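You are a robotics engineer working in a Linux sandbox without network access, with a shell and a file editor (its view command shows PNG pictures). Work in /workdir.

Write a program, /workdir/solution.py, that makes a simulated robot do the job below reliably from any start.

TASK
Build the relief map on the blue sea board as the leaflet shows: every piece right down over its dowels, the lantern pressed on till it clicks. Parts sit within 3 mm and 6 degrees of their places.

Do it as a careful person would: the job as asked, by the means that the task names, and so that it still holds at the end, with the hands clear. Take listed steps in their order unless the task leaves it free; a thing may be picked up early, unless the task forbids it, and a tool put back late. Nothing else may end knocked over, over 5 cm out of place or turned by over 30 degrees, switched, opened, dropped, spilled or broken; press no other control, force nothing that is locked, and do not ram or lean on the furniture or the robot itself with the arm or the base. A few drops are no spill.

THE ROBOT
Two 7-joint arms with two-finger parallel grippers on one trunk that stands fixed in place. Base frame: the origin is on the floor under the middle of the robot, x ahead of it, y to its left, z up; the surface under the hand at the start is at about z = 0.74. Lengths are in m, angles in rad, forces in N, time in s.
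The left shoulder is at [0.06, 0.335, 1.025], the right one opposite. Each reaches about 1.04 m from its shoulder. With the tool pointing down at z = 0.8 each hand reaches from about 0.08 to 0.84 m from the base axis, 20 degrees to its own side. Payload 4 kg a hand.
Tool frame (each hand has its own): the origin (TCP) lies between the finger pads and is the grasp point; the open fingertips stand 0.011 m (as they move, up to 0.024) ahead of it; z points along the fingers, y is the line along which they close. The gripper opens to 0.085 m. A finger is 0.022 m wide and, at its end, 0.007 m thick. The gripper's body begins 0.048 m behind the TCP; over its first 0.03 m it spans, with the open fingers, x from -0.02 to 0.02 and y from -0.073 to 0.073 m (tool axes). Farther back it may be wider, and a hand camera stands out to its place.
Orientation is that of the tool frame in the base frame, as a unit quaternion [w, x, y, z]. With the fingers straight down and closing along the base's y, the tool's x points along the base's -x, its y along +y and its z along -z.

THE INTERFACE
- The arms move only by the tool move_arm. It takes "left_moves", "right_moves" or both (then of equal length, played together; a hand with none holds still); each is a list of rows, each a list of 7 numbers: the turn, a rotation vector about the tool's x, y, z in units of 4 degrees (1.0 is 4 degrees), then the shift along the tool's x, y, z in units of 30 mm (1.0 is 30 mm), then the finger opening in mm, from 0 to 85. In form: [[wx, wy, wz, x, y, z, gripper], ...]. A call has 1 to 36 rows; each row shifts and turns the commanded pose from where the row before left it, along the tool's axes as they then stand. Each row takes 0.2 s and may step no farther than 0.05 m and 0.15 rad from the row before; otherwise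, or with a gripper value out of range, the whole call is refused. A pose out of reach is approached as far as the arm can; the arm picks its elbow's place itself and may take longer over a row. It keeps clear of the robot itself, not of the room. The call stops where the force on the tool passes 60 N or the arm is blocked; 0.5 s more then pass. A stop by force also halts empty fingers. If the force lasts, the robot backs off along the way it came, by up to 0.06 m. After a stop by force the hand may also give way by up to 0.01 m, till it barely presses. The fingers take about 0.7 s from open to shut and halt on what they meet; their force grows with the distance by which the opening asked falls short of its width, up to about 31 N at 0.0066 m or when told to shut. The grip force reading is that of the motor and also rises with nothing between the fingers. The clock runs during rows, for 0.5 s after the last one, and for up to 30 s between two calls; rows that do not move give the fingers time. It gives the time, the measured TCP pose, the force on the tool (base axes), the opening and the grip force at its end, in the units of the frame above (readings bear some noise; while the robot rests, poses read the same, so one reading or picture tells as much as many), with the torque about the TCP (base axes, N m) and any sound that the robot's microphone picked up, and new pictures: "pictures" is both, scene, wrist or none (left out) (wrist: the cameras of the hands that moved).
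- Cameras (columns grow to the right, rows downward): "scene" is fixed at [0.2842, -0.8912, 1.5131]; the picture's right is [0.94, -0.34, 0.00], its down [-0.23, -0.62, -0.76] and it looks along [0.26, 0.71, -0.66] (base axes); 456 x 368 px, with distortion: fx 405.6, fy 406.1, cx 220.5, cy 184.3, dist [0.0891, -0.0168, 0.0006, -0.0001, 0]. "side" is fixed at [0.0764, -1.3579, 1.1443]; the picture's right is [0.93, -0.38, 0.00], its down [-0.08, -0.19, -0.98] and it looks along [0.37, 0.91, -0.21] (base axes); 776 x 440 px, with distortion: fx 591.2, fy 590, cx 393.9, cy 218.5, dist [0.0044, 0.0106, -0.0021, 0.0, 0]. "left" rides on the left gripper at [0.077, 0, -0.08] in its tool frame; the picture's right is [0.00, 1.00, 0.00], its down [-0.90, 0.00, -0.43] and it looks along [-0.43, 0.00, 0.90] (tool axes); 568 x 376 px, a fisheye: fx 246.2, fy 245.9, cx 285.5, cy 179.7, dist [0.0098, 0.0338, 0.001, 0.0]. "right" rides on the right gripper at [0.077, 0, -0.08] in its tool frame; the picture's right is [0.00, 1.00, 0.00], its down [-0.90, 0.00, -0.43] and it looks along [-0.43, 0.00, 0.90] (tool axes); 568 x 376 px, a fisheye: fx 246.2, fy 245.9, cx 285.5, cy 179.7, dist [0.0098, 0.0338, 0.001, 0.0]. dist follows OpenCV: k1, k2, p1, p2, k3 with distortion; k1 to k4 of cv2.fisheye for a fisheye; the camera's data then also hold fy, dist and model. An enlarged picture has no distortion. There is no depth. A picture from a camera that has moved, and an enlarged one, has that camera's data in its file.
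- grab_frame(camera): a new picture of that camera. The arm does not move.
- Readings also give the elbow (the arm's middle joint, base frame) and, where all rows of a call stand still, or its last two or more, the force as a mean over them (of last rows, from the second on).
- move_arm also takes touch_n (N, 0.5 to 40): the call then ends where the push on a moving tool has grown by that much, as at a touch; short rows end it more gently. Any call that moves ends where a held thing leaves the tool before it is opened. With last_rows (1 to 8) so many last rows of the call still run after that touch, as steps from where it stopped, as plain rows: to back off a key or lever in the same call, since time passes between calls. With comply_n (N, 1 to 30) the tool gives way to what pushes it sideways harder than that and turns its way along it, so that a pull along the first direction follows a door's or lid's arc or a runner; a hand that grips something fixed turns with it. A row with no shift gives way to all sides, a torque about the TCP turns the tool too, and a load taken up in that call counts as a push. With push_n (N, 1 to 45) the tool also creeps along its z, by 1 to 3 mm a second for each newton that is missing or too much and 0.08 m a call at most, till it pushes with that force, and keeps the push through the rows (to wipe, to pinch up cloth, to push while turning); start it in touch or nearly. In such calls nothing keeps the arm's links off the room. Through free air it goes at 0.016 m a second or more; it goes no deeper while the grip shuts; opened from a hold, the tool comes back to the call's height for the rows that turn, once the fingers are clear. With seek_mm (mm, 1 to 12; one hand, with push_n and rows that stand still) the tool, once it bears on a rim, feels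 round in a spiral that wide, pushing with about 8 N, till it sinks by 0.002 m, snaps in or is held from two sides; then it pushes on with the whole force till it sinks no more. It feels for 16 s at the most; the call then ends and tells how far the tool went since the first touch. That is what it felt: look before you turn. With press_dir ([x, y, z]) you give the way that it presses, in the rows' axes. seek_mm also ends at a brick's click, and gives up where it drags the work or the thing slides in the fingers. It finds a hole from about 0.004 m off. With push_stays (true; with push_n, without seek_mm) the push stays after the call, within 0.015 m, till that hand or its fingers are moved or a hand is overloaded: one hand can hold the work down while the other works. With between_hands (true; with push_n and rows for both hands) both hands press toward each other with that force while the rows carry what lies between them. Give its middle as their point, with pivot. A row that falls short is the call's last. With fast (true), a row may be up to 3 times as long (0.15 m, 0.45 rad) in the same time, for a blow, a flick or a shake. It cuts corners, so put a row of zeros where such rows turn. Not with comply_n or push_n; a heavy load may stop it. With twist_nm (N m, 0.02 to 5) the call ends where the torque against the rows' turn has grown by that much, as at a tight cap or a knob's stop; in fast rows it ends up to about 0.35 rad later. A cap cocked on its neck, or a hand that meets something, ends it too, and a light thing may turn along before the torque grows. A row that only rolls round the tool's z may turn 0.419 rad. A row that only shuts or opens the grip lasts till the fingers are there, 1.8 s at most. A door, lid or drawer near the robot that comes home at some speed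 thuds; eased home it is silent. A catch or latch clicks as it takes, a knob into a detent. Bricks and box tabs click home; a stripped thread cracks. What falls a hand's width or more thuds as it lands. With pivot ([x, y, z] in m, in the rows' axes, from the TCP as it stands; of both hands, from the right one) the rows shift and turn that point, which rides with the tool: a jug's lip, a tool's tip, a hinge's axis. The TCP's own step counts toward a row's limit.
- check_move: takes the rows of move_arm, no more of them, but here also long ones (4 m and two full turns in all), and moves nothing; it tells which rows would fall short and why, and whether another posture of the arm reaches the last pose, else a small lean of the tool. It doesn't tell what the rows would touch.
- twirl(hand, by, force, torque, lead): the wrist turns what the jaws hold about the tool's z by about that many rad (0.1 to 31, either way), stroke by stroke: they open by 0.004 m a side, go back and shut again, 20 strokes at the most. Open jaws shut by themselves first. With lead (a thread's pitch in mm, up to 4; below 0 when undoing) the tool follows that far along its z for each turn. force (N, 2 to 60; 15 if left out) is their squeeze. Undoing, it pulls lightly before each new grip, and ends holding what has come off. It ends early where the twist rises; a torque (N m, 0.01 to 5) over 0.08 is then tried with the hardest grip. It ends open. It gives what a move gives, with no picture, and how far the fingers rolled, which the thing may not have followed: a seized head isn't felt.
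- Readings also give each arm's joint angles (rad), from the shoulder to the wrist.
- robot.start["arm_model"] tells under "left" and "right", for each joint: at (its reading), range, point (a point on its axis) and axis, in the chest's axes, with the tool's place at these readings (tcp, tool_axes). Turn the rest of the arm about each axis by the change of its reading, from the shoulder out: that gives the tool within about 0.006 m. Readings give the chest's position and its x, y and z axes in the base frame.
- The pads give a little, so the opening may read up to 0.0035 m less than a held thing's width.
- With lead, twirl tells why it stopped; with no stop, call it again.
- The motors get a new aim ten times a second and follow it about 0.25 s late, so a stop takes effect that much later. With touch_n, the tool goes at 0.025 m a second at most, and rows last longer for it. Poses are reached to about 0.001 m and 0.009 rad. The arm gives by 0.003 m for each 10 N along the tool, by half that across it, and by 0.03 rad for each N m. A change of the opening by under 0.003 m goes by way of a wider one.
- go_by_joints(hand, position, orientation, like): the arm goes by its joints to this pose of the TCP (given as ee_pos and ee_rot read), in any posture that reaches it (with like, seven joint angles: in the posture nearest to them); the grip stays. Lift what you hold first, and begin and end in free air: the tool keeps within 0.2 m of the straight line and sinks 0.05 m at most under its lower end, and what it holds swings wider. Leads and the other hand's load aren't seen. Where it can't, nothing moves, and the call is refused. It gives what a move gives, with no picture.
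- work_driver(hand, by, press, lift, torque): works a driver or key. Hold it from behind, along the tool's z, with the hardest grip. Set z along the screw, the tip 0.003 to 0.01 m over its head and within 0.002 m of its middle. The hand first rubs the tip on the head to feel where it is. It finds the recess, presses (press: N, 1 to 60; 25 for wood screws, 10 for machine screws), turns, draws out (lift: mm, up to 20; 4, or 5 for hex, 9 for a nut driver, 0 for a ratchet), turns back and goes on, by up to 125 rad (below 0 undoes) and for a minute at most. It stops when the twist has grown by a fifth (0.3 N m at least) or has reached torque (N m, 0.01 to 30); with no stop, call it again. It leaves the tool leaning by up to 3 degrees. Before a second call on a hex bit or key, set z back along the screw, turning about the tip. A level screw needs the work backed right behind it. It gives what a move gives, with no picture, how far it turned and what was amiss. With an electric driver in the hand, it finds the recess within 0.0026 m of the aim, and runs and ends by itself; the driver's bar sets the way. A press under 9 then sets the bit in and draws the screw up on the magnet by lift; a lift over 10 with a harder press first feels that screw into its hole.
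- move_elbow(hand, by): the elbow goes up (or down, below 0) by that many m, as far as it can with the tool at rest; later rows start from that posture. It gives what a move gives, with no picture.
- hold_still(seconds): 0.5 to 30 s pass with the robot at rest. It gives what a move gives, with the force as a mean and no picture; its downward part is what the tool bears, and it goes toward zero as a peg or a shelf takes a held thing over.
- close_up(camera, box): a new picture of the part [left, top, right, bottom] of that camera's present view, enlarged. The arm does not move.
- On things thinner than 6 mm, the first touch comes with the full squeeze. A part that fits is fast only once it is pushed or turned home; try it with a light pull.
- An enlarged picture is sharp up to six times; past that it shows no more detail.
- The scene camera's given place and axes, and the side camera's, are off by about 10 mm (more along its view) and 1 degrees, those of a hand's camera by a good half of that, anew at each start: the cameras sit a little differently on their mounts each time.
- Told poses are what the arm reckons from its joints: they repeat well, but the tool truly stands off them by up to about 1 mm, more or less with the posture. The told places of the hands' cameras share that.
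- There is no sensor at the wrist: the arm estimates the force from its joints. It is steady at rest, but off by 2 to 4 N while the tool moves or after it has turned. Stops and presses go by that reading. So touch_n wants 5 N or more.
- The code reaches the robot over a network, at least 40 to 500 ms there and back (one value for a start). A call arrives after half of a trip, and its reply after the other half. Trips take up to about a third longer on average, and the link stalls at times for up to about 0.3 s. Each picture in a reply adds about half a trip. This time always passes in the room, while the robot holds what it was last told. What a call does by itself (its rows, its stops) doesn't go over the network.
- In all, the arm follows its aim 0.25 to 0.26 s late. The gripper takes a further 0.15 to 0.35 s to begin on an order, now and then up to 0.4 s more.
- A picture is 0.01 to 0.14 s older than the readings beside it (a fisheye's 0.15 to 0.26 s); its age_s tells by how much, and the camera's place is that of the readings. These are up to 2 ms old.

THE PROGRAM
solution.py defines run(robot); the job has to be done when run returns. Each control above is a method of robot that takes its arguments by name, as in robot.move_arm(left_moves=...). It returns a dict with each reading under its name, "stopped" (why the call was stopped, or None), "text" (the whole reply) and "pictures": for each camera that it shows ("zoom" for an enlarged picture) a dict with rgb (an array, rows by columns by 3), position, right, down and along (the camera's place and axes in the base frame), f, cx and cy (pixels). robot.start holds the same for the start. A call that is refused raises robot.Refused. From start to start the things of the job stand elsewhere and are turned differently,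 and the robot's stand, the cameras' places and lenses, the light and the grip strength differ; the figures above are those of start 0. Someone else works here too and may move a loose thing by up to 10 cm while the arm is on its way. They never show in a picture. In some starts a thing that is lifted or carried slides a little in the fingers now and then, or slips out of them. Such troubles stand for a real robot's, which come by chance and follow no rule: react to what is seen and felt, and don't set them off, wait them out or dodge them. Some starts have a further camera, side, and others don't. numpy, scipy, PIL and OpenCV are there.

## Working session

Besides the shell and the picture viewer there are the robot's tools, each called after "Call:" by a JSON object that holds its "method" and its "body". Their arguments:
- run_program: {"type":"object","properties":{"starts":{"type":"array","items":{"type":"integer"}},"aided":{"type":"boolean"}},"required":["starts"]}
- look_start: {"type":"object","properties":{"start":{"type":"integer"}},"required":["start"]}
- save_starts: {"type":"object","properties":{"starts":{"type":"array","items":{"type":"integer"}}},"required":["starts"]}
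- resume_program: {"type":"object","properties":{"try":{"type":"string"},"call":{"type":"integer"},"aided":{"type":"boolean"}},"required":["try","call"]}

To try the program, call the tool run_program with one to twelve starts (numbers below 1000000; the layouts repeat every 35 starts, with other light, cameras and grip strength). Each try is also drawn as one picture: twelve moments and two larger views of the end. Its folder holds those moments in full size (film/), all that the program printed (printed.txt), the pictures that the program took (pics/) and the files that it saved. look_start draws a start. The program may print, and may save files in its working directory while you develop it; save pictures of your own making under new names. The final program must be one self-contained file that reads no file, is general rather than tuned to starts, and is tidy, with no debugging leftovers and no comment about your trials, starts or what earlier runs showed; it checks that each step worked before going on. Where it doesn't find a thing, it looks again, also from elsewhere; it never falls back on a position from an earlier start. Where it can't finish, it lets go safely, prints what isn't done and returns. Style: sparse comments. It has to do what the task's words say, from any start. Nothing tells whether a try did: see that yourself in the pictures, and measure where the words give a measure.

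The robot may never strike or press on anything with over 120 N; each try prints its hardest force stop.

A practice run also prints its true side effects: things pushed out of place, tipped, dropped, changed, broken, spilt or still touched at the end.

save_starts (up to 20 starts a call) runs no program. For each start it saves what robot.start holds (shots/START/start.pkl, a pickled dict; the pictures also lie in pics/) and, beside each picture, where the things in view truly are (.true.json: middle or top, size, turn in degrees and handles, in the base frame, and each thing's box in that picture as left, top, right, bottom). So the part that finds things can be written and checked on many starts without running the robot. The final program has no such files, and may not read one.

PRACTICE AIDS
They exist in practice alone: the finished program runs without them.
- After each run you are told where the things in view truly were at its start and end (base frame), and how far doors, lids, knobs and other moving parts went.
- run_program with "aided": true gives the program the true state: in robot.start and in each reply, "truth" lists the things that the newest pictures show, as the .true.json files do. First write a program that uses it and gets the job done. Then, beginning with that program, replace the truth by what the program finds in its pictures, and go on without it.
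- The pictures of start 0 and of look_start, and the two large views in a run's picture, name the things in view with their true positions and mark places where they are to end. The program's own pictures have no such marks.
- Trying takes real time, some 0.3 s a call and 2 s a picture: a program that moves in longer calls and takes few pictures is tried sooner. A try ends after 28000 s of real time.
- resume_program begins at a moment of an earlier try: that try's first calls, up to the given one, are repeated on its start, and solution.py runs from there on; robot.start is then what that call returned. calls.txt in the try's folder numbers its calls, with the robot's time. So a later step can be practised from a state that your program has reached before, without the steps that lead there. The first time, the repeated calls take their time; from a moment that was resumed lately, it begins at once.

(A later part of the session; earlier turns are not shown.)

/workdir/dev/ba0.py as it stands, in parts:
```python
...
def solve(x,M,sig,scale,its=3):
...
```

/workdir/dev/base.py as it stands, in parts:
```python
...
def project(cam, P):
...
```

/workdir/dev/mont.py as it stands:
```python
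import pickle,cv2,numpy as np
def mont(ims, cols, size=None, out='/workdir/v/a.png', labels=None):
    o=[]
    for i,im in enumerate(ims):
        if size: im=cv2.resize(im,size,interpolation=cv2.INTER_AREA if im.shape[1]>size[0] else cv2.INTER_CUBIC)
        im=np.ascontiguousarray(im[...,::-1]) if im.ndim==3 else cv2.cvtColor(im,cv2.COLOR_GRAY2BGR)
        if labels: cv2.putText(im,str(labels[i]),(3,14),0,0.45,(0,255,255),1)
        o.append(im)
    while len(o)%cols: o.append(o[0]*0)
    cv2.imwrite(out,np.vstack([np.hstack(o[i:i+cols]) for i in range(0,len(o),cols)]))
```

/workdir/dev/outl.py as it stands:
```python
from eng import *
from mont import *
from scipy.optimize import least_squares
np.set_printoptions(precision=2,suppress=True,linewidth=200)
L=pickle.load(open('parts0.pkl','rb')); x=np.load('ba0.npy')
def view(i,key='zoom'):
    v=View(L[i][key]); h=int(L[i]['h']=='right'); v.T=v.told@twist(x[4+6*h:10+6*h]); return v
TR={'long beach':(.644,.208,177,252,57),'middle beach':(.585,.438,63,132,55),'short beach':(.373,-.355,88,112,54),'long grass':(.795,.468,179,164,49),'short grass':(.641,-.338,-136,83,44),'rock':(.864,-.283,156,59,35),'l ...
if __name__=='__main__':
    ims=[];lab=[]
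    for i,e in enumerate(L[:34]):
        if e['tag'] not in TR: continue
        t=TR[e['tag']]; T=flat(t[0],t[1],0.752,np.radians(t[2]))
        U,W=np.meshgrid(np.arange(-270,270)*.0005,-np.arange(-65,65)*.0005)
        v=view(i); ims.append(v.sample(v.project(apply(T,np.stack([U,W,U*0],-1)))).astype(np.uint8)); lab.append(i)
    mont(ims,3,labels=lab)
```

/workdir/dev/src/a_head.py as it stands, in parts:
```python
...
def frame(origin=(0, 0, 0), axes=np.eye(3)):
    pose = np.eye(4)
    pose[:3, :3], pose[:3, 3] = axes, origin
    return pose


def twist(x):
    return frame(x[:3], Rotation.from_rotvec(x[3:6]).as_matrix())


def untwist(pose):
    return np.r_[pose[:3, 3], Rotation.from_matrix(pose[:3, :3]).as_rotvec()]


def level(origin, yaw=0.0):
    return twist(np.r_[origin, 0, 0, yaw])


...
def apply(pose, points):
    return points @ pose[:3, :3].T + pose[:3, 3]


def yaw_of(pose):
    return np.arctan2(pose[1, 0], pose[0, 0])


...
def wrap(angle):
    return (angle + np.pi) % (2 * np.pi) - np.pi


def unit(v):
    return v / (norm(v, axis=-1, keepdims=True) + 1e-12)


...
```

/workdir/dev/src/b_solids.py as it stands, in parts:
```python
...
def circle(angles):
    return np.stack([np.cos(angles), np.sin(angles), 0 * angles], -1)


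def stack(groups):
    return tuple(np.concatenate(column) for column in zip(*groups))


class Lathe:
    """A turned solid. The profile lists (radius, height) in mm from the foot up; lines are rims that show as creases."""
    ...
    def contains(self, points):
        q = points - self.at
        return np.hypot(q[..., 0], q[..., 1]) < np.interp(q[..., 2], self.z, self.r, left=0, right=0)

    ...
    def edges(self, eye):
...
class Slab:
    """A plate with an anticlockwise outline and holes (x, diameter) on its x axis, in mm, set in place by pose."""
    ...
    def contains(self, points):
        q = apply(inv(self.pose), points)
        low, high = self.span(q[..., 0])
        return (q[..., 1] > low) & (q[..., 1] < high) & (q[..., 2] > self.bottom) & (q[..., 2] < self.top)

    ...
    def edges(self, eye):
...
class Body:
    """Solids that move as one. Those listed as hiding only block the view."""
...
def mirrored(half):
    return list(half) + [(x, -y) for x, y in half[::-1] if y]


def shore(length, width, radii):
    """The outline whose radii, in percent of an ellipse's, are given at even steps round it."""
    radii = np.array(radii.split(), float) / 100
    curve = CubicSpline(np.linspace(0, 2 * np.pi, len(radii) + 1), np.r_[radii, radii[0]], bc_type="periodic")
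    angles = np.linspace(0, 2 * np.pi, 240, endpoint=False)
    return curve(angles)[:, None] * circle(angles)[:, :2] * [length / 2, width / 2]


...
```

```bash
cd /workdir/dev; python -c "
from mont import *
L=pickle.load(open('parts0.pkl','rb'))
print([(i,e['h'][0],e['tag']) for i,e in enumerate(L)])
idx=[0,5,9,19,24,25]
mont([L[i]['cam']['rgb'] for i in idx],2,labels=idx)
print({k:v for k,v in L[0]['cam'].items() if k!='rgb'}); print({k:v for k,v in L[0]['zoom'].items() if k!='rgb'})
S=pickle.load(open('../shots/3/start.pkl','rb')); print(S.keys()); print(S['arm_model']['left'])
"
```

```text
[(0, 'l', 'board'), (1, 'l', 'board'), (2, 'l', 'board'), (3, 'l', 'board'), (4, 'l', 'board'), (5, 'l', 'long beach'), (6, 'l', 'long beach'), (7, 'l', 'long beach'), (8, 'l', 'middle beach'), (9, 'l', 'long grass'), (10, 'l', 'long hill'), (11, 'l', 'snow'), (12, 'l', 'long beach'), (13, 'l', 'long beach'), (14, 'l', 'long beach'), (15, 'l', 'middle beach'), (16, 'l', 'long grass'), (17, 'l', 'long hill'), (18, 'l', 'snow'), (19, 'r', 'board'), (20, 'r', 'board'), (21, 'r', 'board'), (22, 'r', 'board'), (23, 'r', 'board'), (24, 'r', 'short beach'), (25, 'r', 'short grass'), (26, 'r', 'rock'), (27, 'r', 'short hill'), (28, 'r', 'bridge'), (29, 'r', 'short beach'), (30, 'r', 'short grass'), (31, 'r', 'rock'), (32, 'r', 'short hill'), (33, 'r', 'bridge'), (34, 'r', 'tree'), (35, 'r', 'lighthouse'), (36, 'r', 'tower'), (37, 'r', 'lantern'), (38, 'r', 'boat'), (39, 'r', 'bridge'), (40, 'r', 'dowel'), (41, 'r', 'tree'), (42, 'r', 'lighthouse'), (43, 'r', 'tower'), (44, 'r', 'lantern'), (45, 'r', 'boat'), (46, 'r', 'bridge'), (47, 'r', 'dowel'), (48, 'r', 'tree'), (49, 'r', 'lighthouse'), (50, 'r', 'tower'), (51, 'r', 'lantern'), (52, 'r', 'boat'), (53, 'r', 'bridge'), (54, 'r', 'dowel')]
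{'position': array([ 0.5351, -0.0389,  1.02  ]), 'right': array([ 6.e-04,  1.e+00, -5.e-04]), 'down': array([ 9.025e-01, -3.000e-04,  4.305e-01]), 'along': array([ 4.306e-01, -7.000e-04, -9.025e-01]), 'f': 246.2, 'cx': 285.5, 'cy': 179.7, 'fy': 245.9, 'dist': array([0.0098, 0.0338, 0.001 , 0.    ]), 'model': 'fisheye', 'age_s': 0.2}
{'position': array([ 0.535 , -0.0389,  1.0201]), 'right': array([ 8.e-04,  1.e+00, -6.e-04]), 'down': array([ 9.025e-01, -5.000e-04,  4.306e-01]), 'along': array([ 4.306e-01, -9.000e-04, -9.025e-01]), 'f': 439.5, 'cx': 287.8, 'cy': 378.0, 'age_s': 0.183}
dict_keys(['stopped', 'text', 't', 'left_ee_pos', 'left_ee_rot', 'left_wrist_force', 'left_torque', 'left_grip_width', 'left_grip_force', 'left_joint angles', 'left_elbow', 'right_ee_pos', 'right_ee_rot', 'right_wrist_force', 'right_torque', 'right_grip_width', 'right_grip_force', 'right_joint angles', 'right_elbow', 'chest position', 'chest axes', 'pictures', 'arm_model'])
{'at': [-0.20909, 0.48991, -0.73688, 1.49365, 0.33545, 1.28666, 2.57855], 'range': [[-3.05433, 3.05433], [-2.19911, 2.19911], [-3.05433, 3.05433], [0.03491, 2.53073], [-3.05433, 3.05433], [-2.04204, 2.04204], [-3.05433, 3.05433]], 'point': [[0.06, 0.33, -0.1284], [0.0589, 0.3353, 0.0], [0.1544, 0.362, 0.1856], [0.2485, 0.3772, 0.3733], [0.415, 0.2649, 0.3171], [0.5009, 0.2104, 0.2875], [0.5009, 0.2102, 0.12]], 'axis': [[0.0, 0.0, -1.0], [-0.2075, 0.9782, 0.0], [0.4603, 0.0976, 0.8824], [0.4264, 0.8475, -0.3162], [0.8118, -0.5127, -0.2795], [0.534, 0.8455, -0.0001], [0.0007, -0.0005, -1.0]], 'slides': [False, False, False, False, False, False, False], 'tcp': [0.501, 0.2101, -0.022], 'tool_axes': [[-1.0, 0.0003, -0.0007], [0.0003, 1.0, -0.0005], [0.0007, -0.0005, -1.0]]}
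```

View /workdir/v/a.png

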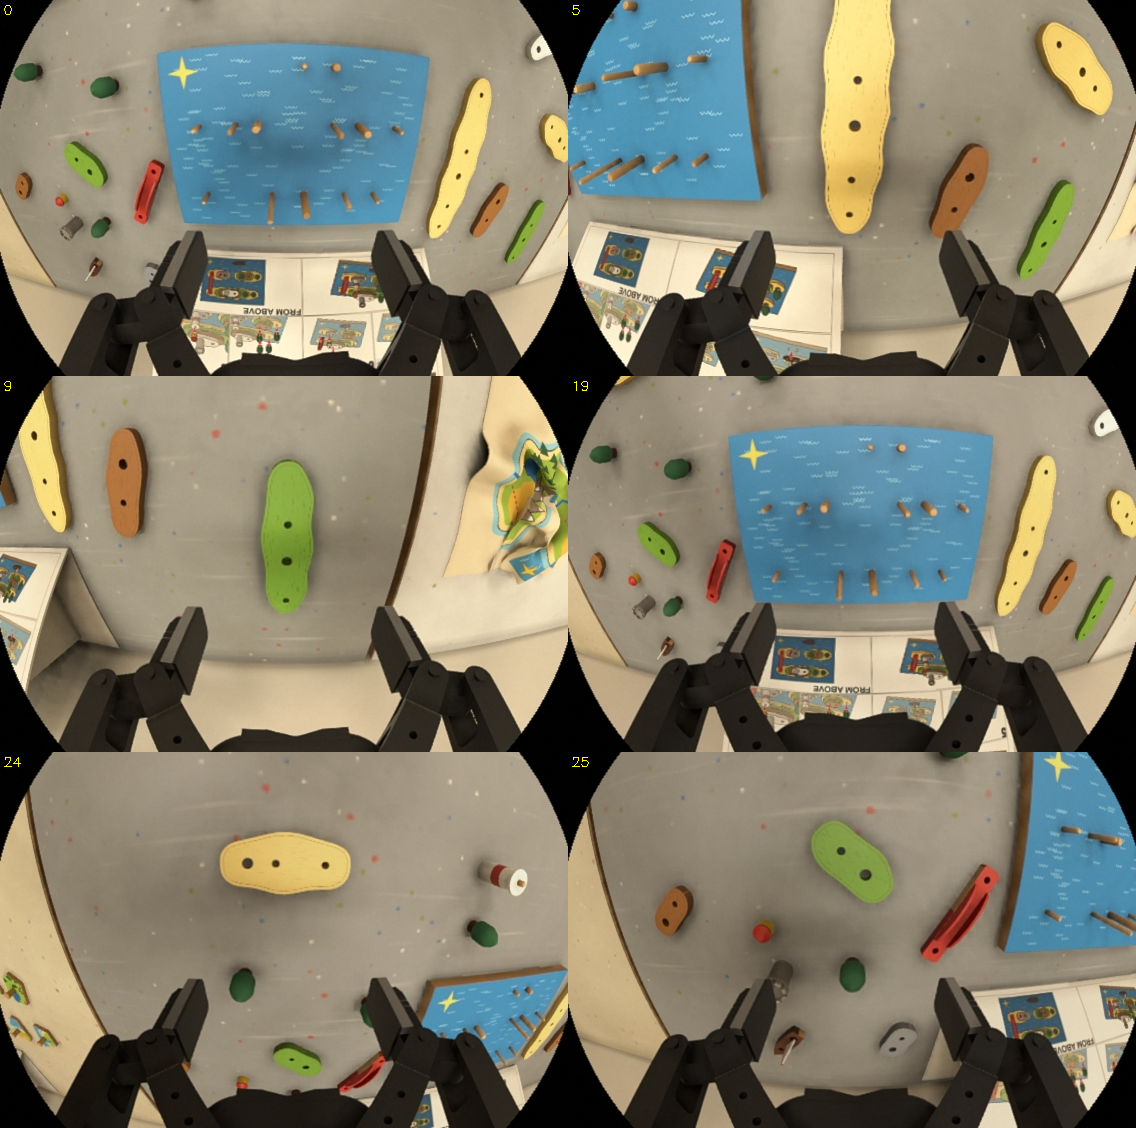

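```bash
cd /workdir/dev; python -c "
import pickle,numpy as np
O=pickle.load(open('outl.pkl','rb'))
for k,v in O.items():
    print(k, v[0] if not isinstance(v,dict) else v.keys())
    c,a,b,rho=v if not isinstance(v,dict) else (v['centre'],v['a'],v['b'],v['rho'])
    print('  %.1f %.1f'%(a*2000,b*2000),len(rho),' '.join('%.1f'%(r*100) for r in rho))
sh=[]
for i in range(35):
    S=pickle.load(open('../shots/%d/start.pkl'%i,'rb')); m=S['arm_model']
    sh.append(np.r_[S['chest position'],np.array(S['chest axes'])[0],m['left']['point'][1],m['right']['point'][1],S['pictures']['left']['f'],S['pictures']['right']['f'],S['pictures']['left']['rgb'].shape[:2],S['pictures']['right']['rgb'].shape[:2]])
sh=np.array(sh); np.set_printoptions(precision=4,suppress=True,linewidth=200); print(sh.min(0)); print(sh.max(0))
"; cat outl2.py | head -50
```

```text
long beach dict_keys(['centre', 'a', 'b', 'rho', 'holes'])
  252.0 57.0 56 98.9 99.2 100.5 102.2 103.9 105.8 106.9 104.1 96.8 96.9 99.8 102.2 95.2 89.4 88.6 95.8 100.2 96.9 93.6 96.3 106.5 107.9 106.2 104.6 103.7 103.0 102.0 101.1 100.7 101.1 102.1 103.3 104.8 106.6 108.1 104.5 98.7 100.3 103.6 96.0 89.7 93.1 98.1 91.5 89.7 98.4 102.6 98.6 97.8 105.0 106.9 105.0 103.2 101.8 100.5 99.4
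middle beach dict_keys(['centre', 'a', 'b', 'rho', 'holes'])
  132.0 55.0 40 99.7 100.6 102.6 105.0 107.3 108.7 106.5 97.5 90.7 90.6 94.9 101.3 103.4 101.3 99.7 100.4 103.0 103.9 102.5 100.6 99.7 100.6 102.0 102.9 103.0 104.1 106.3 105.8 95.6 88.6 90.6 99.1 103.3 100.5 98.4 100.5 104.9 105.0 102.8 100.6
short beach dict_keys(['centre', 'a', 'b', 'rho', 'holes'])
  112.0 54.0 28 99.9 101.7 104.4 103.6 97.1 94.7 97.4 99.6 97.4 94.7 97.1 103.6 104.4 101.6 99.9 101.7 105.1 106.6 98.8 93.0 97.0 99.0 94.3 92.0 101.3 107.5 105.1 101.7
long grass dict_keys(['centre', 'a', 'b', 'rho', 'holes'])
  164.0 49.0 40 100.8 101.8 103.9 105.9 105.6 102.9 95.2 93.6 96.5 99.3 95.8 90.2 88.8 96.5 106.5 107.5 106.0 104.6 103.3 101.8 101.0 101.9 103.3 103.7 104.2 105.9 106.8 96.5 89.4 93.8 97.7 94.0 89.4 94.8 105.3 104.8 102.8 101.6 102.2 101.5
short grass dict_keys(['centre', 'a', 'b', 'rho', 'holes'])
  83.0 44.0 28 99.6 101.1 104.2 107.2 109.2 107.8 99.6 92.1 90.8 96.2 105.1 108.0 105.8 101.5 99.5 101.1 103.8 103.3 103.9 106.1 104.8 97.0 92.5 95.6 105.6 108.8 105.6 101.6
rock dict_keys(['centre', 'a', 'b', 'rho', 'holes'])
  59.0 35.0 28 100.9 102.9 107.6 112.5 113.9 108.2 100.7 97.4 100.1 106.8 111.0 109.0 104.1 99.5 97.6 99.5 104.5 110.3 113.4 109.0 100.8 97.7 102.2 111.8 116.3 113.3 107.8 103.2
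long hill dict_keys(['centre', 'a', 'b', 'rho', 'holes'])
  108.0 41.0 28 100.0 101.9 105.6 108.7 105.4 93.9 89.5 93.4 101.7 104.3 102.8 102.3 102.5 101.0 99.7 101.5 105.0 105.6 98.3 95.7 100.0 99.9 94.0 92.7 102.9 108.7 105.4 101.8
short hill dict_keys(['centre', 'a', 'b', 'rho', 'holes'])
  64.0 34.0 28 99.7 101.5 105.1 107.0 103.2 96.5 92.8 93.9 100.1 107.8 110.5 108.7 104.8 101.0 99.1 101.0 105.8 109.2 108.1 99.5 92.5 92.5 99.3 108.3 111.2 109.2 105.5 101.5
snow dict_keys(['centre', 'a', 'b', 'rho', 'holes'])
  78.0 34.0 28 99.7 101.4 103.5 102.5 99.3 98.0 99.5 101.9 103.3 102.6 102.2 102.9 103.1 101.2 99.7 101.5 105.3 108.3 105.7 95.5 90.1 92.8 101.4 106.8 106.1 104.7 103.3 101.2
[ -0.0001  -0.0002   1.0246   1.      -0.0004   0.       0.056    0.3336   0.       0.0559  -0.3354   0.     246.2    246.2    376.     568.     376.     568.    ]
[  0.0003   0.0003   1.025    1.       0.       0.       0.0627   0.3354   0.       0.0649  -0.3277   0.     246.2    246.2    376.     568.     376.     568.    ]
from outl import *
from scipy.interpolate import CubicSpline
H={'long beach':[(-100,3.5),(-62,3.5),(-12,5),(26,3.5),(106,3.5)],'middle beach':[(-114,3.5),(-70,5),(-41,3.5)],'short beach':[(40,5),(64,3.5),(106,3.5)],'long grass':[(-62,3.5),(-12,5),(26,3.5)],'short grass':[(-70,5),(-41,3.5)],'rock':[(40,5),(64,3.5)],'long hill':[(-12,5),(26,3.5)],'short hill':[(-70,5),(-41,3.5)],'snow':[(-12,5),(26,3.5)]}
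C0={'long beach':3,'middle beach':-70,'short beach':72,'long grass':1,'short grass':-55.5,'rock':53,'long hill':10,'short hill':-55,'snow':9}
K=36; out={}; ims=[]
for name in H:
    t=TR[name]; a,b=t[3]/2000,t[4]/2000
    V=[view(i) for i,e in enumerate(L) if e['tag']==name]
    hs=np.array(H[name],float); hs[:,0]-=C0[name]; hs/=1000
    Ts=[];rad=[]
    ph=np.linspace(0,2*np.pi,32,endpoint=False); ring=np.c_[np.cos(ph),np.sin(ph),0*ph]
    for v in V:
        T0=flat(t[0],t[1],.752,np.radians(t[2])); x=np.zeros(6)
        def pts(x,d=0): 
            rg=np.c_[np.cos(ph+d),np.sin(ph+d),0*ph]
            return apply(T0@flat(*x[:4]),np.concatenate([[h[0],0,0]+rg*(h[1]+x[4+int(h[1]>.004)]) for h in hs]))
        for reach in (12,8,4,2,2):
            uv=v.project(pts(x)); tn=v.project(pts(x,.01))-uv; n=tn[:,::-1]*[-1,1]/np.linalg.norm(tn,axis=1)[:,None]
            off,st=search(v,uv,n,reach,-np.ones(3)/1.7); ok=(st>3)&(uv>4).all(1)&(uv<563).all(1); m=uv+n*off[:,None]
            x,r,_=gauss_newton(lambda x:((v.project(pts(x))-m)*n).sum(1)[ok],x,[.01,.01,.003 if reach<5 else 1e-5,.1]+[1e-3 if reach<5 else 1e-6]*2,np.zeros(6),reach/5)
        Ts.append(T0@flat(*x[:4]))
    K=56 if name=='long beach' else 40 if name in('long grass','middle beach') else 28
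    th=np.linspace(0,2*np.pi,K+1); tt=np.linspace(0,2*np.pi,240,endpoint=False)
    rho=(abs(np.cos(th[:-1]))**2.8+abs(np.sin(th[:-1]))**2.8)**(-1/2.8)*.98
    if name=='rock': rho=(abs(np.cos(th[:-1]))**3.3+abs(np.sin(th[:-1]))**3.3)**(-1/3.3)*1.01
    if name=='long beach': rho=(abs(np.cos(th[:-1]))**3.3+abs(np.sin(th[:-1]))**3.3)**(-1/3.3)*.99; V+=[view(12,'cam'),view(14,'cam'),view(7,'cam')]; Ts+=[Ts[3],Ts[5],Ts[2]]
    def curve(rho,tt): r=CubicSpline(th,np.r_[rho,rho[0]],bc_type='periodic')(tt); return np.c_[a*r*np.cos(tt),b*r*np.sin(tt),0*tt]
    w={'beach':[.7,.5,-1],'grass':[-.3,1,-1],'hill':[1,-.3,-.8],'snow':[.6,.6,.6],'rock':None}[name.split()[-1]]
    for reach in (14,10,7,4,2,2):
        if name=='rock': reach=min(reach,7)
        M=[]
        for v,T in zip(V,Ts):
            uv=v.project(apply(T,curve(rho,tt))); tn=v.project(apply(T,curve(rho,tt+.002)))-uv; n=tn[:,::-1]*[-1,1]/np.linalg.norm(tn,axis=1)[:,None]
            off,st=search(v,uv,n,reach,w if reach>5 or name=='long beach' else None); ok=(st>(3 if name=='rock' else 8))&(uv>4).all(1)&(uv<563).all(1); M.append((n,uv+n*off[:,None],ok))
        f=lambda rho:np.concatenate([((v.project(apply(T,curve(rho,tt)))-m)*n).sum(1)[ok] for v,T,(n,m,ok) in zip(V,Ts,M)])
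        rho,r,_=gauss_newton(f,rho,.02,None,reach/5)
    P=curve(rho,tt); print('   ->',name,'res px',np.median(abs(r)),np.percentile(abs(r),90),'box',P.min(0)[:2]*1000,P.max(0)[:2]*1000)
    out[name]=dict(centre=C0[name],a=a,b=b,rho=rho,holes=H[name])
    if name=='long beach': V,Ts=V[:6],Ts[:6]
    im=V[-1].pic['rgb'].copy()
    for p in V[-1].project(apply(Ts[-1],P[::2])): cv2.circle(im,tuple(int(a) for a in p*16),10,(255,0,0),-1,cv2.LINE_AA,4)
    ims.append(im)
pickle.dump(out,open('outl.pkl','wb')); L4=pickle.load(open('../runs/004_start0/log.pkl','rb'))
ims=[ims[0],ims[5],L4['s0']['rgb'][70:370,230:530],L4['s2']['rgb'][30:330,160:460],L4['s3']['rgb'][20:320,240:540],L[52]['zoom']['rgb'][50:400,0:350],L[38]['zoom']['rgb'][218:,218:],L[40]['zoom']['rgb'][230:500,180:450]]
mont(ims,4,(450,450))
```

```bash
cd /workdir/dev; python -c "
from mont import *
L=pickle.load(open('parts0.pkl','rb'))
idx=[34,35,36,37,38,39,41,42,43,44,45,46,48,49,50,51,52,53]
mont([L[i]['zoom']['rgb'] for i in idx],6,size=(230,230),labels=idx)
"
```

```text
(no output)
```

View /workdir/v/a.png

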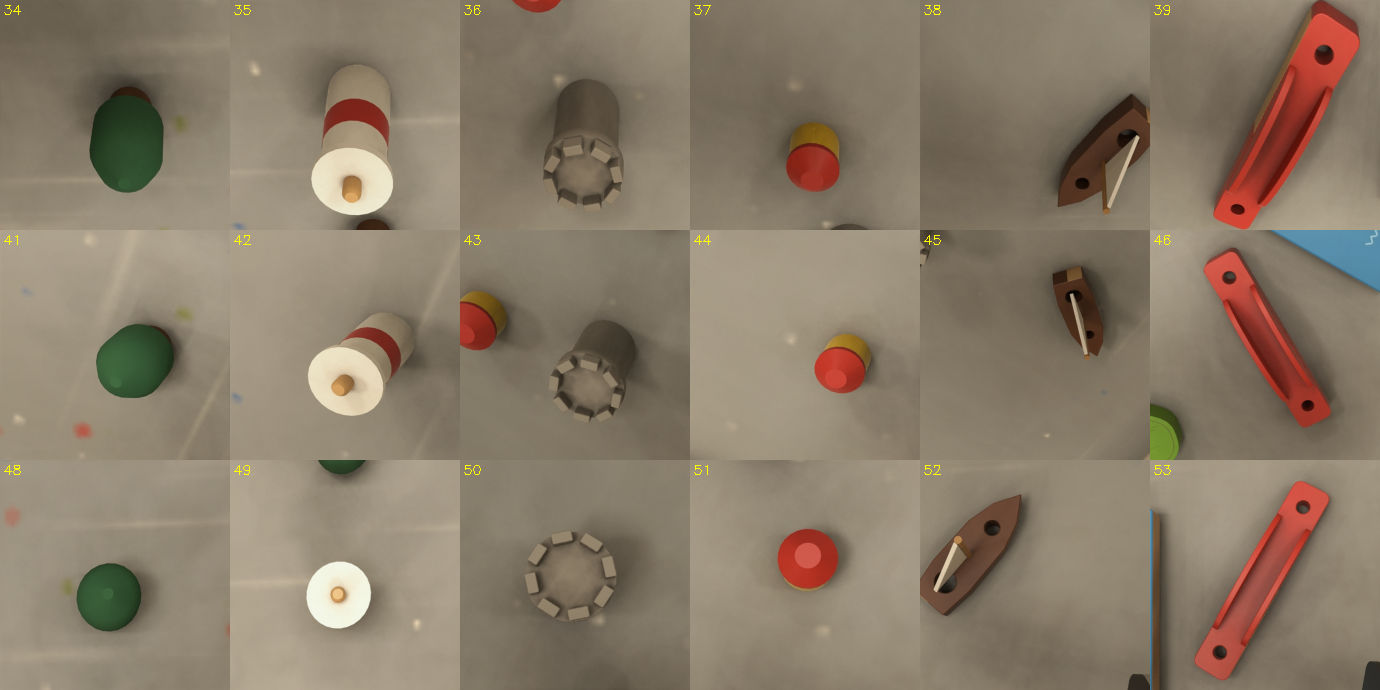

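```bash
cd /workdir/dev; python -c "
from mont import *
from base import project
ims=[]
for i in range(35):
    S=pickle.load(open('../shots/%d/start.pkl'%i,'rb'))
    if 'side' not in S['pictures']: continue
    c=dict(S['pictures']['side']); p=np.array(S['right_ee_pos'])
    u,v=project(c,p+[-.02,0,.08])[0]
    if v<85 or u<85: continue
    k=4; im=cv2.resize(c['rgb'][int(v)-85:int(v)+85,int(u)-85:int(u)+85],None,fx=k,fy=k,interpolation=cv2.INTER_CUBIC)
    im=np.clip((im/255.)**.6*255,0,255).astype(np.uint8)
    for d in ([0,0,0],[-.077,0,.08],[-.1,0,.08],[0,0,.15],[-.077,0,.13],[.04,0,.08]):
        q=(project(c,p+d)[0]-[int(u)-85,int(v)-85]+.5)*k; cv2.circle(im,(int(q[0]),int(q[1])),3,(255,0,0),-1)
    ims.append(im)
    if len(ims)==2: break
mont(ims,2)
"
```

```text
(no output)
```

View /workdir/v/a.png

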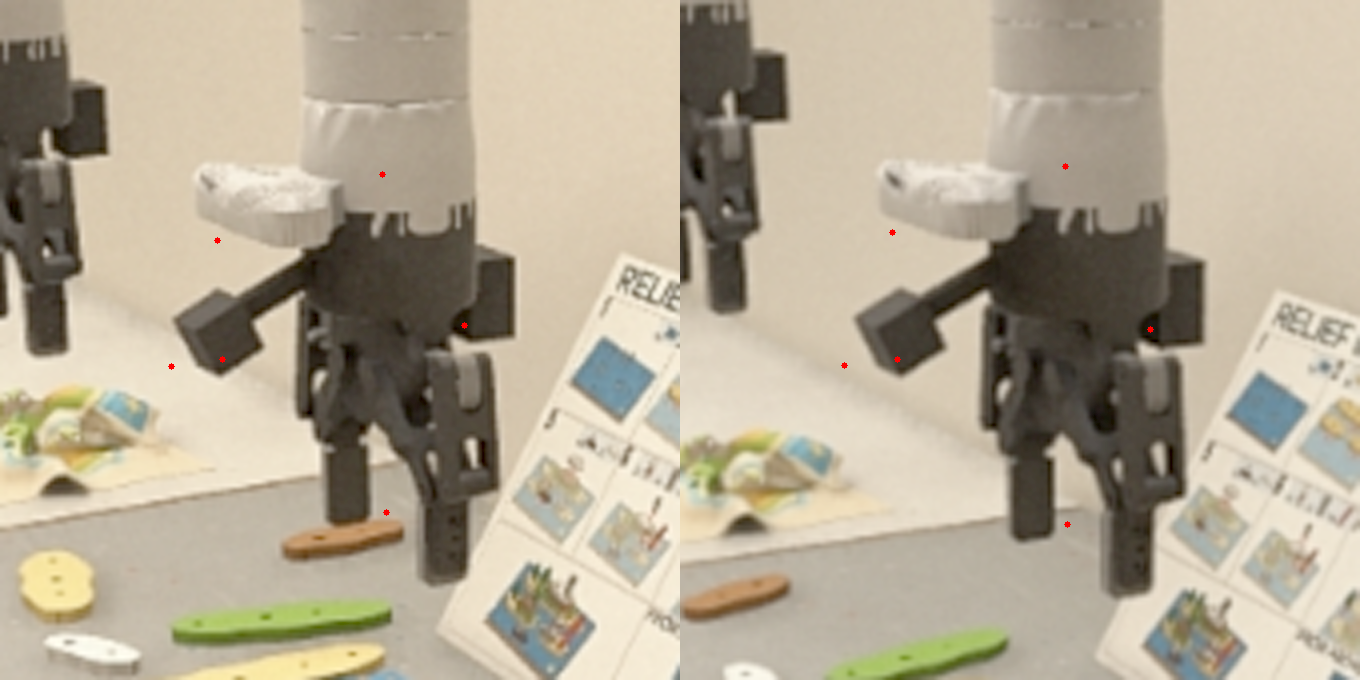

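```bash
cd /workdir/dev/src; cat > c_parts.py <<'EOF'
# ---------------------------------------------------------------- the kit
# Board frame, in mm: x along the long side toward the star, y away from the star, z up from the blue face.

BOARD_THICKNESS = 20 * MM
DOWELS = [  # x, y, height, diameter
    (-100, 62, 22, 6), (-62, 62, 34, 6), (-12, 62, 47, 9), (26, 62, 58, 6), (106, 62, 22, 6),
    (-114, -24, 22, 6), (-70, -24, 35, 9), (-41, -24, 46, 6), (40, -24, 23, 9), (64, -24, 34, 6), (106, -24, 22, 6),
    (-40, -86, 11, 9), (-8, -86, 11, 6),
]
STAR = circle(np.arange(8) * np.pi / 4)[:, :2] * np.tile([[18.8], [5.1]], (4, 1)) + [120.2, -84.7]
SEA = Slab([(-149.65, -109.65), (149.65, -109.65), (149.65, 109.65), (-149.65, 109.65)], -20, 0, marks=[STAR], foot=False)
BOARD = Body([SEA] + [Lathe([(d / 2, 0), (d / 2, h - 1.2), (d / 2 - 1.2, h)], (x, y), skip=[0]) for x, y, h, d in DOWELS])
LEAFLET = Body([Slab([(155, -20), (350, -20), (350, 60), (300, 265), (280, 265)], -215, 215,
                     pose=frame(axes=np.roll(np.eye(3), 1, 0)))])


@dataclass(eq=False)
class Kind:
    """A sort of part. It is held at grip (x, z), depth behind the fingertips, with the pads turned by skew."""
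    name: str
    body: Body
    tint: tuple  # log of red/green, blue/green and green, each against the table's
    grip: tuple = (0, 0)
    depth: float = 6
    skew: float = 0
    symmetry: int = 1  # equal poses in a full turn; 0 for a turned part

    @property
    def round(self):
        return self.symmetry == 0


def layer(name, tint, size, holes, radii, grip=0, skew=0):
    return Kind(name, Body([Slab(shore(*size, radii), 0, 12, holes)]), tint, (grip, 0), skew=skew * DEG)


SAND, GREEN, BROWN, GREY = (0.02, -0.39, 0.34), (-0.28, -0.80, 0.15), (0.34, -0.43, -0.29), (0.0, 0.0, 0.0)
WHITE, RED = (-0.04, 0.03, 0.38), (0.85, -0.06, -0.87)

LONG_BEACH = layer(
    "long beach", SAND, (252, 57), [(-103, 7), (-65, 7), (-15, 10), (23, 7), (103, 7)],
    "98.9 99.2 100.5 102.2 103.9 105.8 106.9 104.1 96.8 96.9 99.8 102.2 95.2 89.4 88.6 95.8 100.2 96.9 93.6 96.3 "
    "106.5 107.9 106.2 104.6 103.7 103.0 102.0 101.1 100.7 101.1 102.1 103.3 104.8 106.6 108.1 104.5 98.7 100.3 "
    "103.6 96.0 89.7 93.1 98.1 91.5 89.7 98.4 102.6 98.6 97.8 105.0 106.9 105.0 103.2 101.8 100.5 99.4", 3, -1.8)
MIDDLE_BEACH = layer(
    "middle beach", SAND, (132, 55), [(-44, 7), (0, 10), (29, 7)],
    "99.7 100.6 102.6 105.0 107.3 108.7 106.5 97.5 90.7 90.6 94.9 101.3 103.4 101.3 99.7 100.4 103.0 103.9 102.5 100.6 "
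    "99.7 100.6 102.0 102.9 103.0 104.1 106.3 105.8 95.6 88.6 90.6 99.1 103.3 100.5 98.4 100.5 104.9 105.0 102.8 100.6",
    0, -6.2)
SHORT_BEACH = layer(
    "short beach", SAND, (112, 54), [(-32, 10), (-8, 7), (34, 7)],
    "99.9 101.7 104.4 103.6 97.1 94.7 97.4 99.6 97.4 94.7 97.1 103.6 104.4 101.6 "
    "99.9 101.7 105.1 106.6 98.8 93.0 97.0 99.0 94.3 92.0 101.3 107.5 105.1 101.7", 0, 1.2)
LONG_GRASS = layer(
    "long grass", GREEN, (164, 49), [(-63, 7), (-13, 10), (25, 7)],
    "100.8 101.8 103.9 105.9 105.6 102.9 95.2 93.6 96.5 99.3 95.8 90.2 88.8 96.5 106.5 107.5 106.0 104.6 103.3 101.8 "
    "101.0 101.9 103.3 103.7 104.2 105.9 106.8 96.5 89.4 93.8 97.7 94.0 89.4 94.8 105.3 104.8 102.8 101.6 102.2 101.5",
    0, 4)
SHORT_GRASS = layer(
    "short grass", GREEN, (83, 44), [(-14.5, 10), (14.5, 7)],
    "99.6 101.1 104.2 107.2 109.2 107.8 99.6 92.1 90.8 96.2 105.1 108.0 105.8 101.5 "
    "99.5 101.1 103.8 103.3 103.9 106.1 104.8 97.0 92.5 95.6 105.6 108.8 105.6 101.6", 0, 5.8)
ROCK = layer(
    "rock", GREY, (59, 35), [(-13, 10), (11, 7)],
    "100.9 102.9 107.6 112.5 113.9 108.2 100.7 97.4 100.1 106.8 111.0 109.0 104.1 99.5 "
    "97.6 99.5 104.5 110.3 113.4 109.0 100.8 97.7 102.2 111.8 116.3 113.3 107.8 103.2", -1)
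LONG_HILL = layer(
    "long hill", BROWN, (108, 41), [(-22, 10), (16, 7)],
    "100.0 101.9 105.6 108.7 105.4 93.9 89.5 93.4 101.7 104.3 102.8 102.3 102.5 101.0 "
    "99.7 101.5 105.0 105.6 98.3 95.7 100.0 99.9 94.0 92.7 102.9 108.7 105.4 101.8", 0, -6)
SHORT_HILL = layer(
    "short hill", BROWN, (64, 34), [(-15, 10), (14, 7)],
    "99.7 101.5 105.1 107.0 103.2 96.5 92.8 93.9 100.1 107.8 110.5 108.7 104.8 101.0 "
    "99.1 101.0 105.8 109.2 108.1 99.5 92.5 92.5 99.3 108.3 111.2 109.2 105.5 101.5", 0, -4)
SNOW = layer(
    "snow", WHITE, (78, 34), [(-21, 10), (17, 7)],
    "99.7 101.4 103.5 102.5 99.3 98.0 99.5 101.9 103.3 102.6 102.2 102.9 103.1 101.2 "
    "99.7 101.5 105.3 108.3 105.7 95.5 90.1 92.8 101.4 106.8 106.1 104.7 103.3 101.2", 0, -6)

HULL = Slab(mirrored([(-28, -8.9), (-12, -10.9), (12, -10.4), (24.8, -7), (35.8, 0)]), 0, 12, [(-16, 10), (16, 7)])
SAIL = Slab([(-22, 13), (1, 13), (1, 45), (-3, 45)], -2, 2, pose=UPRIGHT)
BOAT = Kind("boat", Body([HULL, Lathe([(1.4, 12), (1.4, 46)], skip=[0])], [SAIL]), (0.35, -0.15, -0.95))
DECK = Slab(mirrored([(-54.8, -7.8), (-52.8, -9.8), (52.8, -9.8), (54.8, -7.8)]), 0, 10.5, [(-43, 7), (43, 7)])
ARCH = [(-34.5, 10), (34.5, 10), (34.5, 14), (18, 21), (0, 23), (-18, 21), (-34.5, 14)]
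BRIDGE = Kind("bridge", Body([DECK], [Slab(ARCH, z, z + 3.5, pose=UPRIGHT) for z in (-10, 6.5)]), RED, symmetry=2)
TREE = Kind("tree", Body([Lathe([(8, 0), (8, 13), (12.5, 13), (12.5, 28.4), (9.1, 36.3), (2.4, 44.3)], lines=[2])]),
            (-0.48, -0.34, -0.55), (0, 21), 11, symmetry=0)
LIGHTHOUSE = Kind("lighthouse", Body([Lathe([(11.6, 0), (11.3, 20.6), (11.15, 33), (10.95, 47), (13, 47), (13, 50),
                                             (3, 50), (3, 55.5), (2, 56.5)], lines=[1, 2, 5])]),
                  WHITE, (0, 48), 16, symmetry=0)
TOWER = Kind("tower", Body([Lathe([(11.5, 0), (11.5, 31), (13.5, 33.5), (13.5, 37)])], [Lathe([(13.2, 37), (13.2, 42)])]),
             GREY, (0, 35), 16, symmetry=0)
LANTERN = Kind("lantern", Body([Lathe([(9, 0), (9, 13), (9.5, 13), (9.5, 15), (4, 21)], lines=[2, 3, 4])]),
               RED, (0, 10), 7, symmetry=0)


def place(kind, x, y, z, turn=0):
    return kind, level(np.array([x, y, z]) * MM, turn * DEG)


LEAFLET_ORDER = [
    place(SHORT_BEACH, 72, -24, 0), place(MIDDLE_BEACH, -70, -24, 0), place(LONG_BEACH, 3, 62, 0),
    place(ROCK, 53, -24, 12), place(SHORT_GRASS, -55.5, -24, 12), place(LONG_GRASS, 1, 62, 12),
    place(SHORT_HILL, -55, -24, 24), place(LONG_HILL, 10, 62, 24),
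    place(BOAT, -24, -86, 0), place(SNOW, 9, 62, 36),
    place(BRIDGE, 106, 19, 12, 90), place(LIGHTHOUSE, 64, -24, 24), place(TOWER, 26, 62, 48),
    place(TREE, -100, 62, 12), place(TREE, -62, 62, 24), place(TREE, -114, -24, 12), place(TREE, -41, -24, 36),
    place(LANTERN, 64, -24, 74),
]
EOF
cat > d_views.py <<'EOF'
# ---------------------------------------------------------------- pictures

SIGHT_STEPS = np.r_[1.0:12:1.5, 12:60:3, 60:330:6] * MM


def camera_pose(picture):
    axes = np.stack([picture[key] for key in ("right", "down", "along")], 1)
    return frame(picture["position"], Rotation.from_matrix(axes).as_matrix())


def to_pixels(lens, points):
    x, y, z = np.moveaxis(points, -1, 0)
    if lens.get("model") == "fisheye":
        aside = np.hypot(x, y) + 1e-12
        angle = np.arctan2(aside, z)
        scale = angle * np.polyval(np.r_[lens["dist"][::-1], 1], angle ** 2) / aside
    else:
        scale = 1 / np.maximum(z, 1e-4)
    return np.stack([lens["cx"] + lens["f"] * x * scale, lens["cy"] + lens.get("fy", lens["f"]) * y * scale], -1)


def hidden(points, eye, blockers):
    """Which points the (body, pose) pairs hide from the eye."""
    toward, result = unit(eye - points), np.zeros(len(points), bool)
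    for body, pose in blockers:
        offset = apply(pose, body.middle) - points
        along = np.clip((offset * toward).sum(1), 0, norm(eye - points, axis=1))
        near = np.flatnonzero((norm(offset - along[:, None] * toward, axis=1) < body.radius) & ~result)
        if len(near):
            start, way = apply(inv(pose), points[near]), toward[near] @ pose[:3, :3]
            result[near] = body.contains(start[:, None] + SIGHT_STEPS[:, None] * way[:, None]).any(1)
    return result


class View:
    """A picture, its camera's pose as corrected by mount, and the hand that is in it as a (body, pose) list."""

    def __init__(self, picture, mount=np.eye(4), hand=()):
        self.lens, self.hand = picture, list(hand)
        self.image = np.asarray(picture["rgb"], np.float32)
        self.size = np.array(self.image.shape[1::-1])
        self.told = camera_pose(picture)
        self.pose = self.told @ mount
        steps = self.image[::4, 3:] - self.image[::4, :-3]
        self.grain = 1.0 + 1.5 * np.median(norm(steps, axis=2))

    @property
    def eye(self):
        return self.pose[:3, 3]

    def project(self, points):
        return to_pixels(self.lens, apply(inv(self.pose), points))

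    def inside(self, pixels, border=3):
        return ((pixels > border) & (pixels < self.size - 1 - border)).all(-1)

    def sample(self, pixels, image=None):
        pixels = pixels.astype(np.float32)
        return cv2.remap(self.image if image is None else image, pixels[..., 0], pixels[..., 1], cv2.INTER_LINEAR,
                         borderMode=cv2.BORDER_REPLICATE)

    def pixel_size(self, point):
        return norm(point - self.eye) / self.lens["f"]

    def trace(self, body, pose, blockers=()):
        """The body's edge points that can be seen, with the edges' normals in the picture."""
        points, tangents, out, shows = body.edges(apply(inv(pose), self.eye))
        beside = apply(pose, (points + 0.4 * MM * out)[shows])
        points, tangents = apply(pose, points[shows]), tangents[shows] @ pose[:3, :3].T
        pixels = self.project(points)
        keep = self.inside(pixels)
        keep[keep] = ~hidden(beside[keep], self.eye, [*self.hand, (body, pose), *blockers])
        along = unit(self.project(points[keep] + 1e-4 * tangents[keep]) - pixels[keep])
        return points[keep], along[:, ::-1] * [-1, 1]

    def edges_near(self, pixels, normals, reach):
        """The offset and the strength of the likeliest edge along each normal."""
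        steps = np.arange(-round(2 * reach) - 3, round(2 * reach) + 4) / 2
        line = pixels[:, None] + steps[:, None] * normals[:, None]
        colour = sum(self.sample(line + side * (normals[:, ::-1] * [1, -1])[:, None]) for side in (-0.8, 0, 0.8)) / 3
        slope = norm(colour[:, :-4] + colour[:, 1:-3] - colour[:, 3:-1] - colour[:, 4:], axis=2) / 2
        before, here, after = slope[:, :-2], slope[:, 1:-1], slope[:, 2:]
        rank = ((here >= before) & (here > after)) * np.sqrt(here) * np.exp(-0.5 * (steps[3:-3] / reach) ** 2)
        best = np.arange(len(pixels)), rank.argmax(1)
        bend = np.minimum(before[best] - 2 * here[best] + after[best], -1e-6)
        offset = steps[3:-3][best[1]] + np.clip(0.25 * (before[best] - after[best]) / bend, -0.5, 0.5)
        return offset, np.where(rank[best] > 0, here[best], 0)


@dataclass
class Match:
    pose: np.ndarray
    share: float  # of the edge points in view, the part that lies on an edge of the picture
    count: int


def fit(views, body, pose, play, reaches, blockers=(), pivot=None):
    """Moves a body onto the edges in the views. play is how far it is likely to be off, as a twist about pivot."""
    pivot = level(pose[:3, 3], yaw_of(pose)) if pivot is None else pivot
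    carried, x, prior = inv(pivot) @ pose, np.zeros(6), np.asarray(play, float) ** -2
    share, count = 0.0, 0
    for reach in reaches:
        now, found = pivot @ twist(x), []
        for view in views:
            points, normals = view.trace(body, now @ carried, blockers)
            if len(points):
                pixels, size = view.project(points), view.pixel_size(points.mean(0))
                span = np.clip(reach / size, 1.5, 40)
                offset, strength = view.edges_near(pixels, normals, span)
                found.append((view, apply(inv(now), points), normals, (pixels * normals).sum(1) + offset,
                              np.clip(strength / view.grain - 1, 0, 4) / 4, max(span / 5, 0.4), max(0.4 * MM / size, 0.8)))
        if not found:
            return Match(pose, 0.0, 0)
        for _ in range(4):
            now, normal, slope, hits = pivot @ twist(x), np.diag(prior), prior * x, []
            for view, local, normals, target, weight, scale, tolerance in found:
                probes = apply(now, local)[:, None] + np.r_[np.zeros((1, 3)), 1e-5 * pivot[:3, :3].T]
                across = (view.project(probes) * normals[:, None]).sum(2)
                miss, rate = across[:, 0] - target, (across[:, 1:] - across[:, :1]) / 1e-5
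                jacobian = np.c_[rate, np.cross(local @ twist(x)[:3, :3].T, rate)]
                trust = weight / (scale ** 2 + miss ** 2)
                normal = normal + jacobian.T @ (jacobian * trust[:, None])
                slope = slope + jacobian.T @ (trust * miss)
                hits.append((abs(miss) < tolerance) & (weight > 0))
            x = x - np.linalg.solve(normal, slope)
        share, count = np.concatenate(hits).mean(), sum(map(len, hits))
    return Match(pivot @ twist(x) @ carried, share, count)
EOF
cat > ../build.py <<'EOF'
import glob, sys, os
here = os.path.dirname(os.path.abspath(__file__))
mods = sorted(glob.glob(here + '/src/[a-y]_*.py'))
text = '\n\n\n'.join(open(m).read().strip('\n') for m in mods) + '\n'
open(here + '/sol.py', 'w').write(text)
for extra in sys.argv[1:]:
    if extra != 'final': text += '\n\n' + open(extra).read()
if len(sys.argv) > 1: open(here + '/../solution.py', 'w').write(text)
print(len(text.splitlines()), 'lines')
EOF
cd ..; python build.py; cat > t1.py <<'EOF'
from sol import *
from mont import *
import time
np.set_printoptions(precision=2,suppress=True,linewidth=200)
L=pickle.load(open('parts0.pkl','rb')); x=np.load('ba0.npy')
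def view(i,key='zoom'):
    h=int(L[i]['h']=='right'); return View(L[i][key],twist(x[4+6*h:10+6*h]))
def draw(v,body,pose,im=None,col=(255,0,255),bl=()):
    im=v.lens['rgb'].copy() if im is None else im
    for p in v.project(v.trace(body,pose,bl)[0]): cv2.circle(im,tuple(int(a) for a in p*16),14,col,-1,cv2.LINE_AA,4)
    return im
if __name__=='__main__':
    B=level(x[:3],x[3])
    for i in (0,1,2,3,19,20):
        v=view(i); t=time.time(); m=fit([v],BOARD,B@twist([.003,-.002,.002,0,.01,.01]),[.01]*3+[.03]*3,np.array([6,3,1.5,1])*MM); print(i,untwist(inv(B)@m.pose)*1000,m.share,m.count,v.grain,time.time()-t)
    K={k.name:k for k,_ in LEAFLET_ORDER}
    TR={'long beach':(.644,.208,177),'middle beach':(.585,.438,63),'short beach':(.373,-.355,88),'long grass':(.795,.468,179),'short grass':(.641,-.338,-136),'rock':(.864,-.283,156),'long hill':(.727,.314,-14),'short hill':(.681,-.536,134),'snow':(.446,.334,121),'bridge':(.69,-.235,-31),'tree':(.536,-.257,0),'lighthouse':(.37,-.136,0),'tower':(.754,-.416,0),'lantern':(.697,-.425,0),'boat':(.857,-.458,-45)}
    ims=[]
    for i,e in enumerate(L):
        if e['tag'] not in TR: continue
        t=TR[e['tag']]; P=level([t[0],t[1],.7393],t[2]*DEG); v=view(i); t0=time.time()
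        m=fit([v],K[e['tag']].body,P,[.005,.005,.0003,1e-3,1e-3,.1],np.array([4,2,1,.7])*MM)
        f=fit([v],K[e['tag']].body,P@level([0,0,0],np.pi),[.005,.005,.0003,1e-3,1e-3,.1],np.array([4,2,1,.7])*MM)
        print(i,e['tag'],(m.pose[:3,3]-P[:3,3])*1000,'%.1f'%(wrap(yaw_of(m.pose)-yaw_of(P))/DEG),'%.2f %d flip %.2f'%(m.share,m.count,f.share),'%.2f'%(time.time()-t0))
        if i in (5,26,34,35,36,37,38,39,43,50,45,52): ims.append(draw(v,K[e['tag']].body,m.pose))
    mont(ims,4,(380,380))
EOF
python t1.py
```

```text
461 lines
0 [ 0.17 -0.06  0.18  0.26 -0.33 -0.14] 0.9694041867954911 621 4.674235 0.07271981239318848
1 [ 0.23 -0.15 -0.14  0.15  0.21  0.06] 0.9646302250803859 622 4.674235 0.06070971488952637
2 [ 0.23 -0.12 -0.59 -2.3  -2.13 -0.16] 0.9375 592 4.674235 0.05707120895385742
3 [ 0.1  -0.05 -0.07 -0.87 -0.46 -0.06] 0.8852459016393442 549 4.354102 0.055040597915649414
19 [ 0.12 -0.39 -0.01 -1.38  0.96  0.63] 0.9616 625 4.354102 0.055252790451049805
20 [ 0.2  -0.26 -0.41 -1.05  0.76  0.43] 0.9807692307692307 624 4.674235 0.05576515197753906
5 long beach [-0.12  0.9   0.11] -0.2 0.95 222 flip 0.46 0.02
6 long beach [-0.33  1.    0.12] -0.2 0.97 128 flip 0.51 0.02
7 long beach [-0.14  0.78 -0.01] -0.2 0.96 110 flip 0.45 0.02
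8 middle beach [0.92 1.01 0.26] 0.4 1.00 186 flip 0.48 0.02
9 long grass [-0.64  0.62  0.19] 0.4 0.99 208 flip 0.40 0.02
10 long hill [0.28 0.91 0.06] 0.1 1.00 142 flip 0.42 0.02
11 snow [ 0.73  0.47 -0.06] 0.3 1.00 115 flip 0.50 0.02
12 long beach [-0.66  0.68 -0.01] -0.2 0.96 235 flip 0.53 0.03
13 long beach [-0.75  0.85  0.08] -0.2 0.95 130 flip 0.54 0.02
14 long beach [-0.77  0.79 -0.2 ] -0.2 0.97 109 flip 0.52 0.02
15 middle beach [ 0.58  0.49 -0.11] 0.4 1.00 186 flip 0.52 0.02
16 long grass [-0.9   0.48 -0.04] 0.4 1.00 195 flip 0.36 0.02
17 long hill [-0.07  0.78 -0.18] 0.1 1.00 142 flip 0.46 0.02
18 snow [0.41 0.19 0.23] 0.3 1.00 115 flip 0.52 0.02
24 short beach [0.64 0.53 0.36] -0.2 1.00 171 flip 0.49 0.02
25 short grass [ 0.15  0.12 -0.1 ] 0.5 1.00 125 flip 0.51 0.02
26 rock [0.57 0.07 0.11] -0.2 1.00 131 flip 0.67 0.02
27 short hill [0.08 0.88 0.29] -0.4 1.00 116 flip 0.55 0.02
28 bridge [0.09 0.18 0.24] 0.3 0.98 114 flip 0.98 0.02
29 short beach [0.73 0.23 0.44] -0.2 1.00 171 flip 0.46 0.02
30 short grass [ 0.11 -0.22 -0.28] 0.3 1.00 125 flip 0.47 0.02
31 rock [ 0.59 -0.31  0.23] -0.2 1.00 105 flip 0.65 0.02
32 short hill [-0.62  0.65 -0.03] -0.4 1.00 106 flip 0.54 0.02
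33 bridge [-0.46 -0.13  0.59] 0.2 1.00 114 flip 1.00 0.02
34 tree [0.3  0.24 0.22] 2.4 1.00 56 flip 1.00 0.02
35 lighthouse [ 0.06  0.1  -0.05] 0.0 0.94 118 flip 0.94 0.03
36 tower [ 0.6   0.89 -0.08] 0.0 0.96 53 flip 0.96 0.02
37 lantern [ 0.18 -0.34 -0.02] -0.1 0.28 80 flip 0.28 0.02
38 boat [ 6.88 -2.14  0.02] -2.6 0.08 121 flip 0.08 0.02
39 bridge [-0.38  0.31  0.92] 0.3 1.00 148 flip 1.00 0.02
41 tree [-0.07 -0.45  0.1 ] -1.9 0.96 54 flip 0.96 0.02
42 lighthouse [ 0.17 -0.24 -0.06] 1.3 0.97 114 flip 0.97 0.02
43 tower [0.59 0.2  0.06] 3.0 0.98 48 flip 0.98 0.02
44 lantern [ 3.65 -0.28  0.05] 0.0 0.29 80 flip 0.29 0.02
45 boat [-0.35  1.41 -0.  ] -2.5 0.05 109 flip 0.02 0.02
46 bridge [-0.03  0.05  0.28] 0.2 1.00 115 flip 1.00 0.02
48 tree [-0.26 -0.14  0.04] -0.0 1.00 39 flip 1.00 0.02
49 lighthouse [-0.19 -0.56 -0.02] 0.0 1.00 54 flip 1.00 0.03
50 tower [ 0.19  0.49 -0.07] 4.6 0.75 28 flip 0.75 0.02
51 lantern [ 1.34 -0.4  -0.04] 0.0 0.21 57 flip 0.21 0.02
52 boat [2.21 2.32 0.  ] 2.6 0.11 103 flip 0.11 0.02
53 bridge [-0.31 -0.36  0.16] 0.4 0.91 114 flip 0.91 0.02
```

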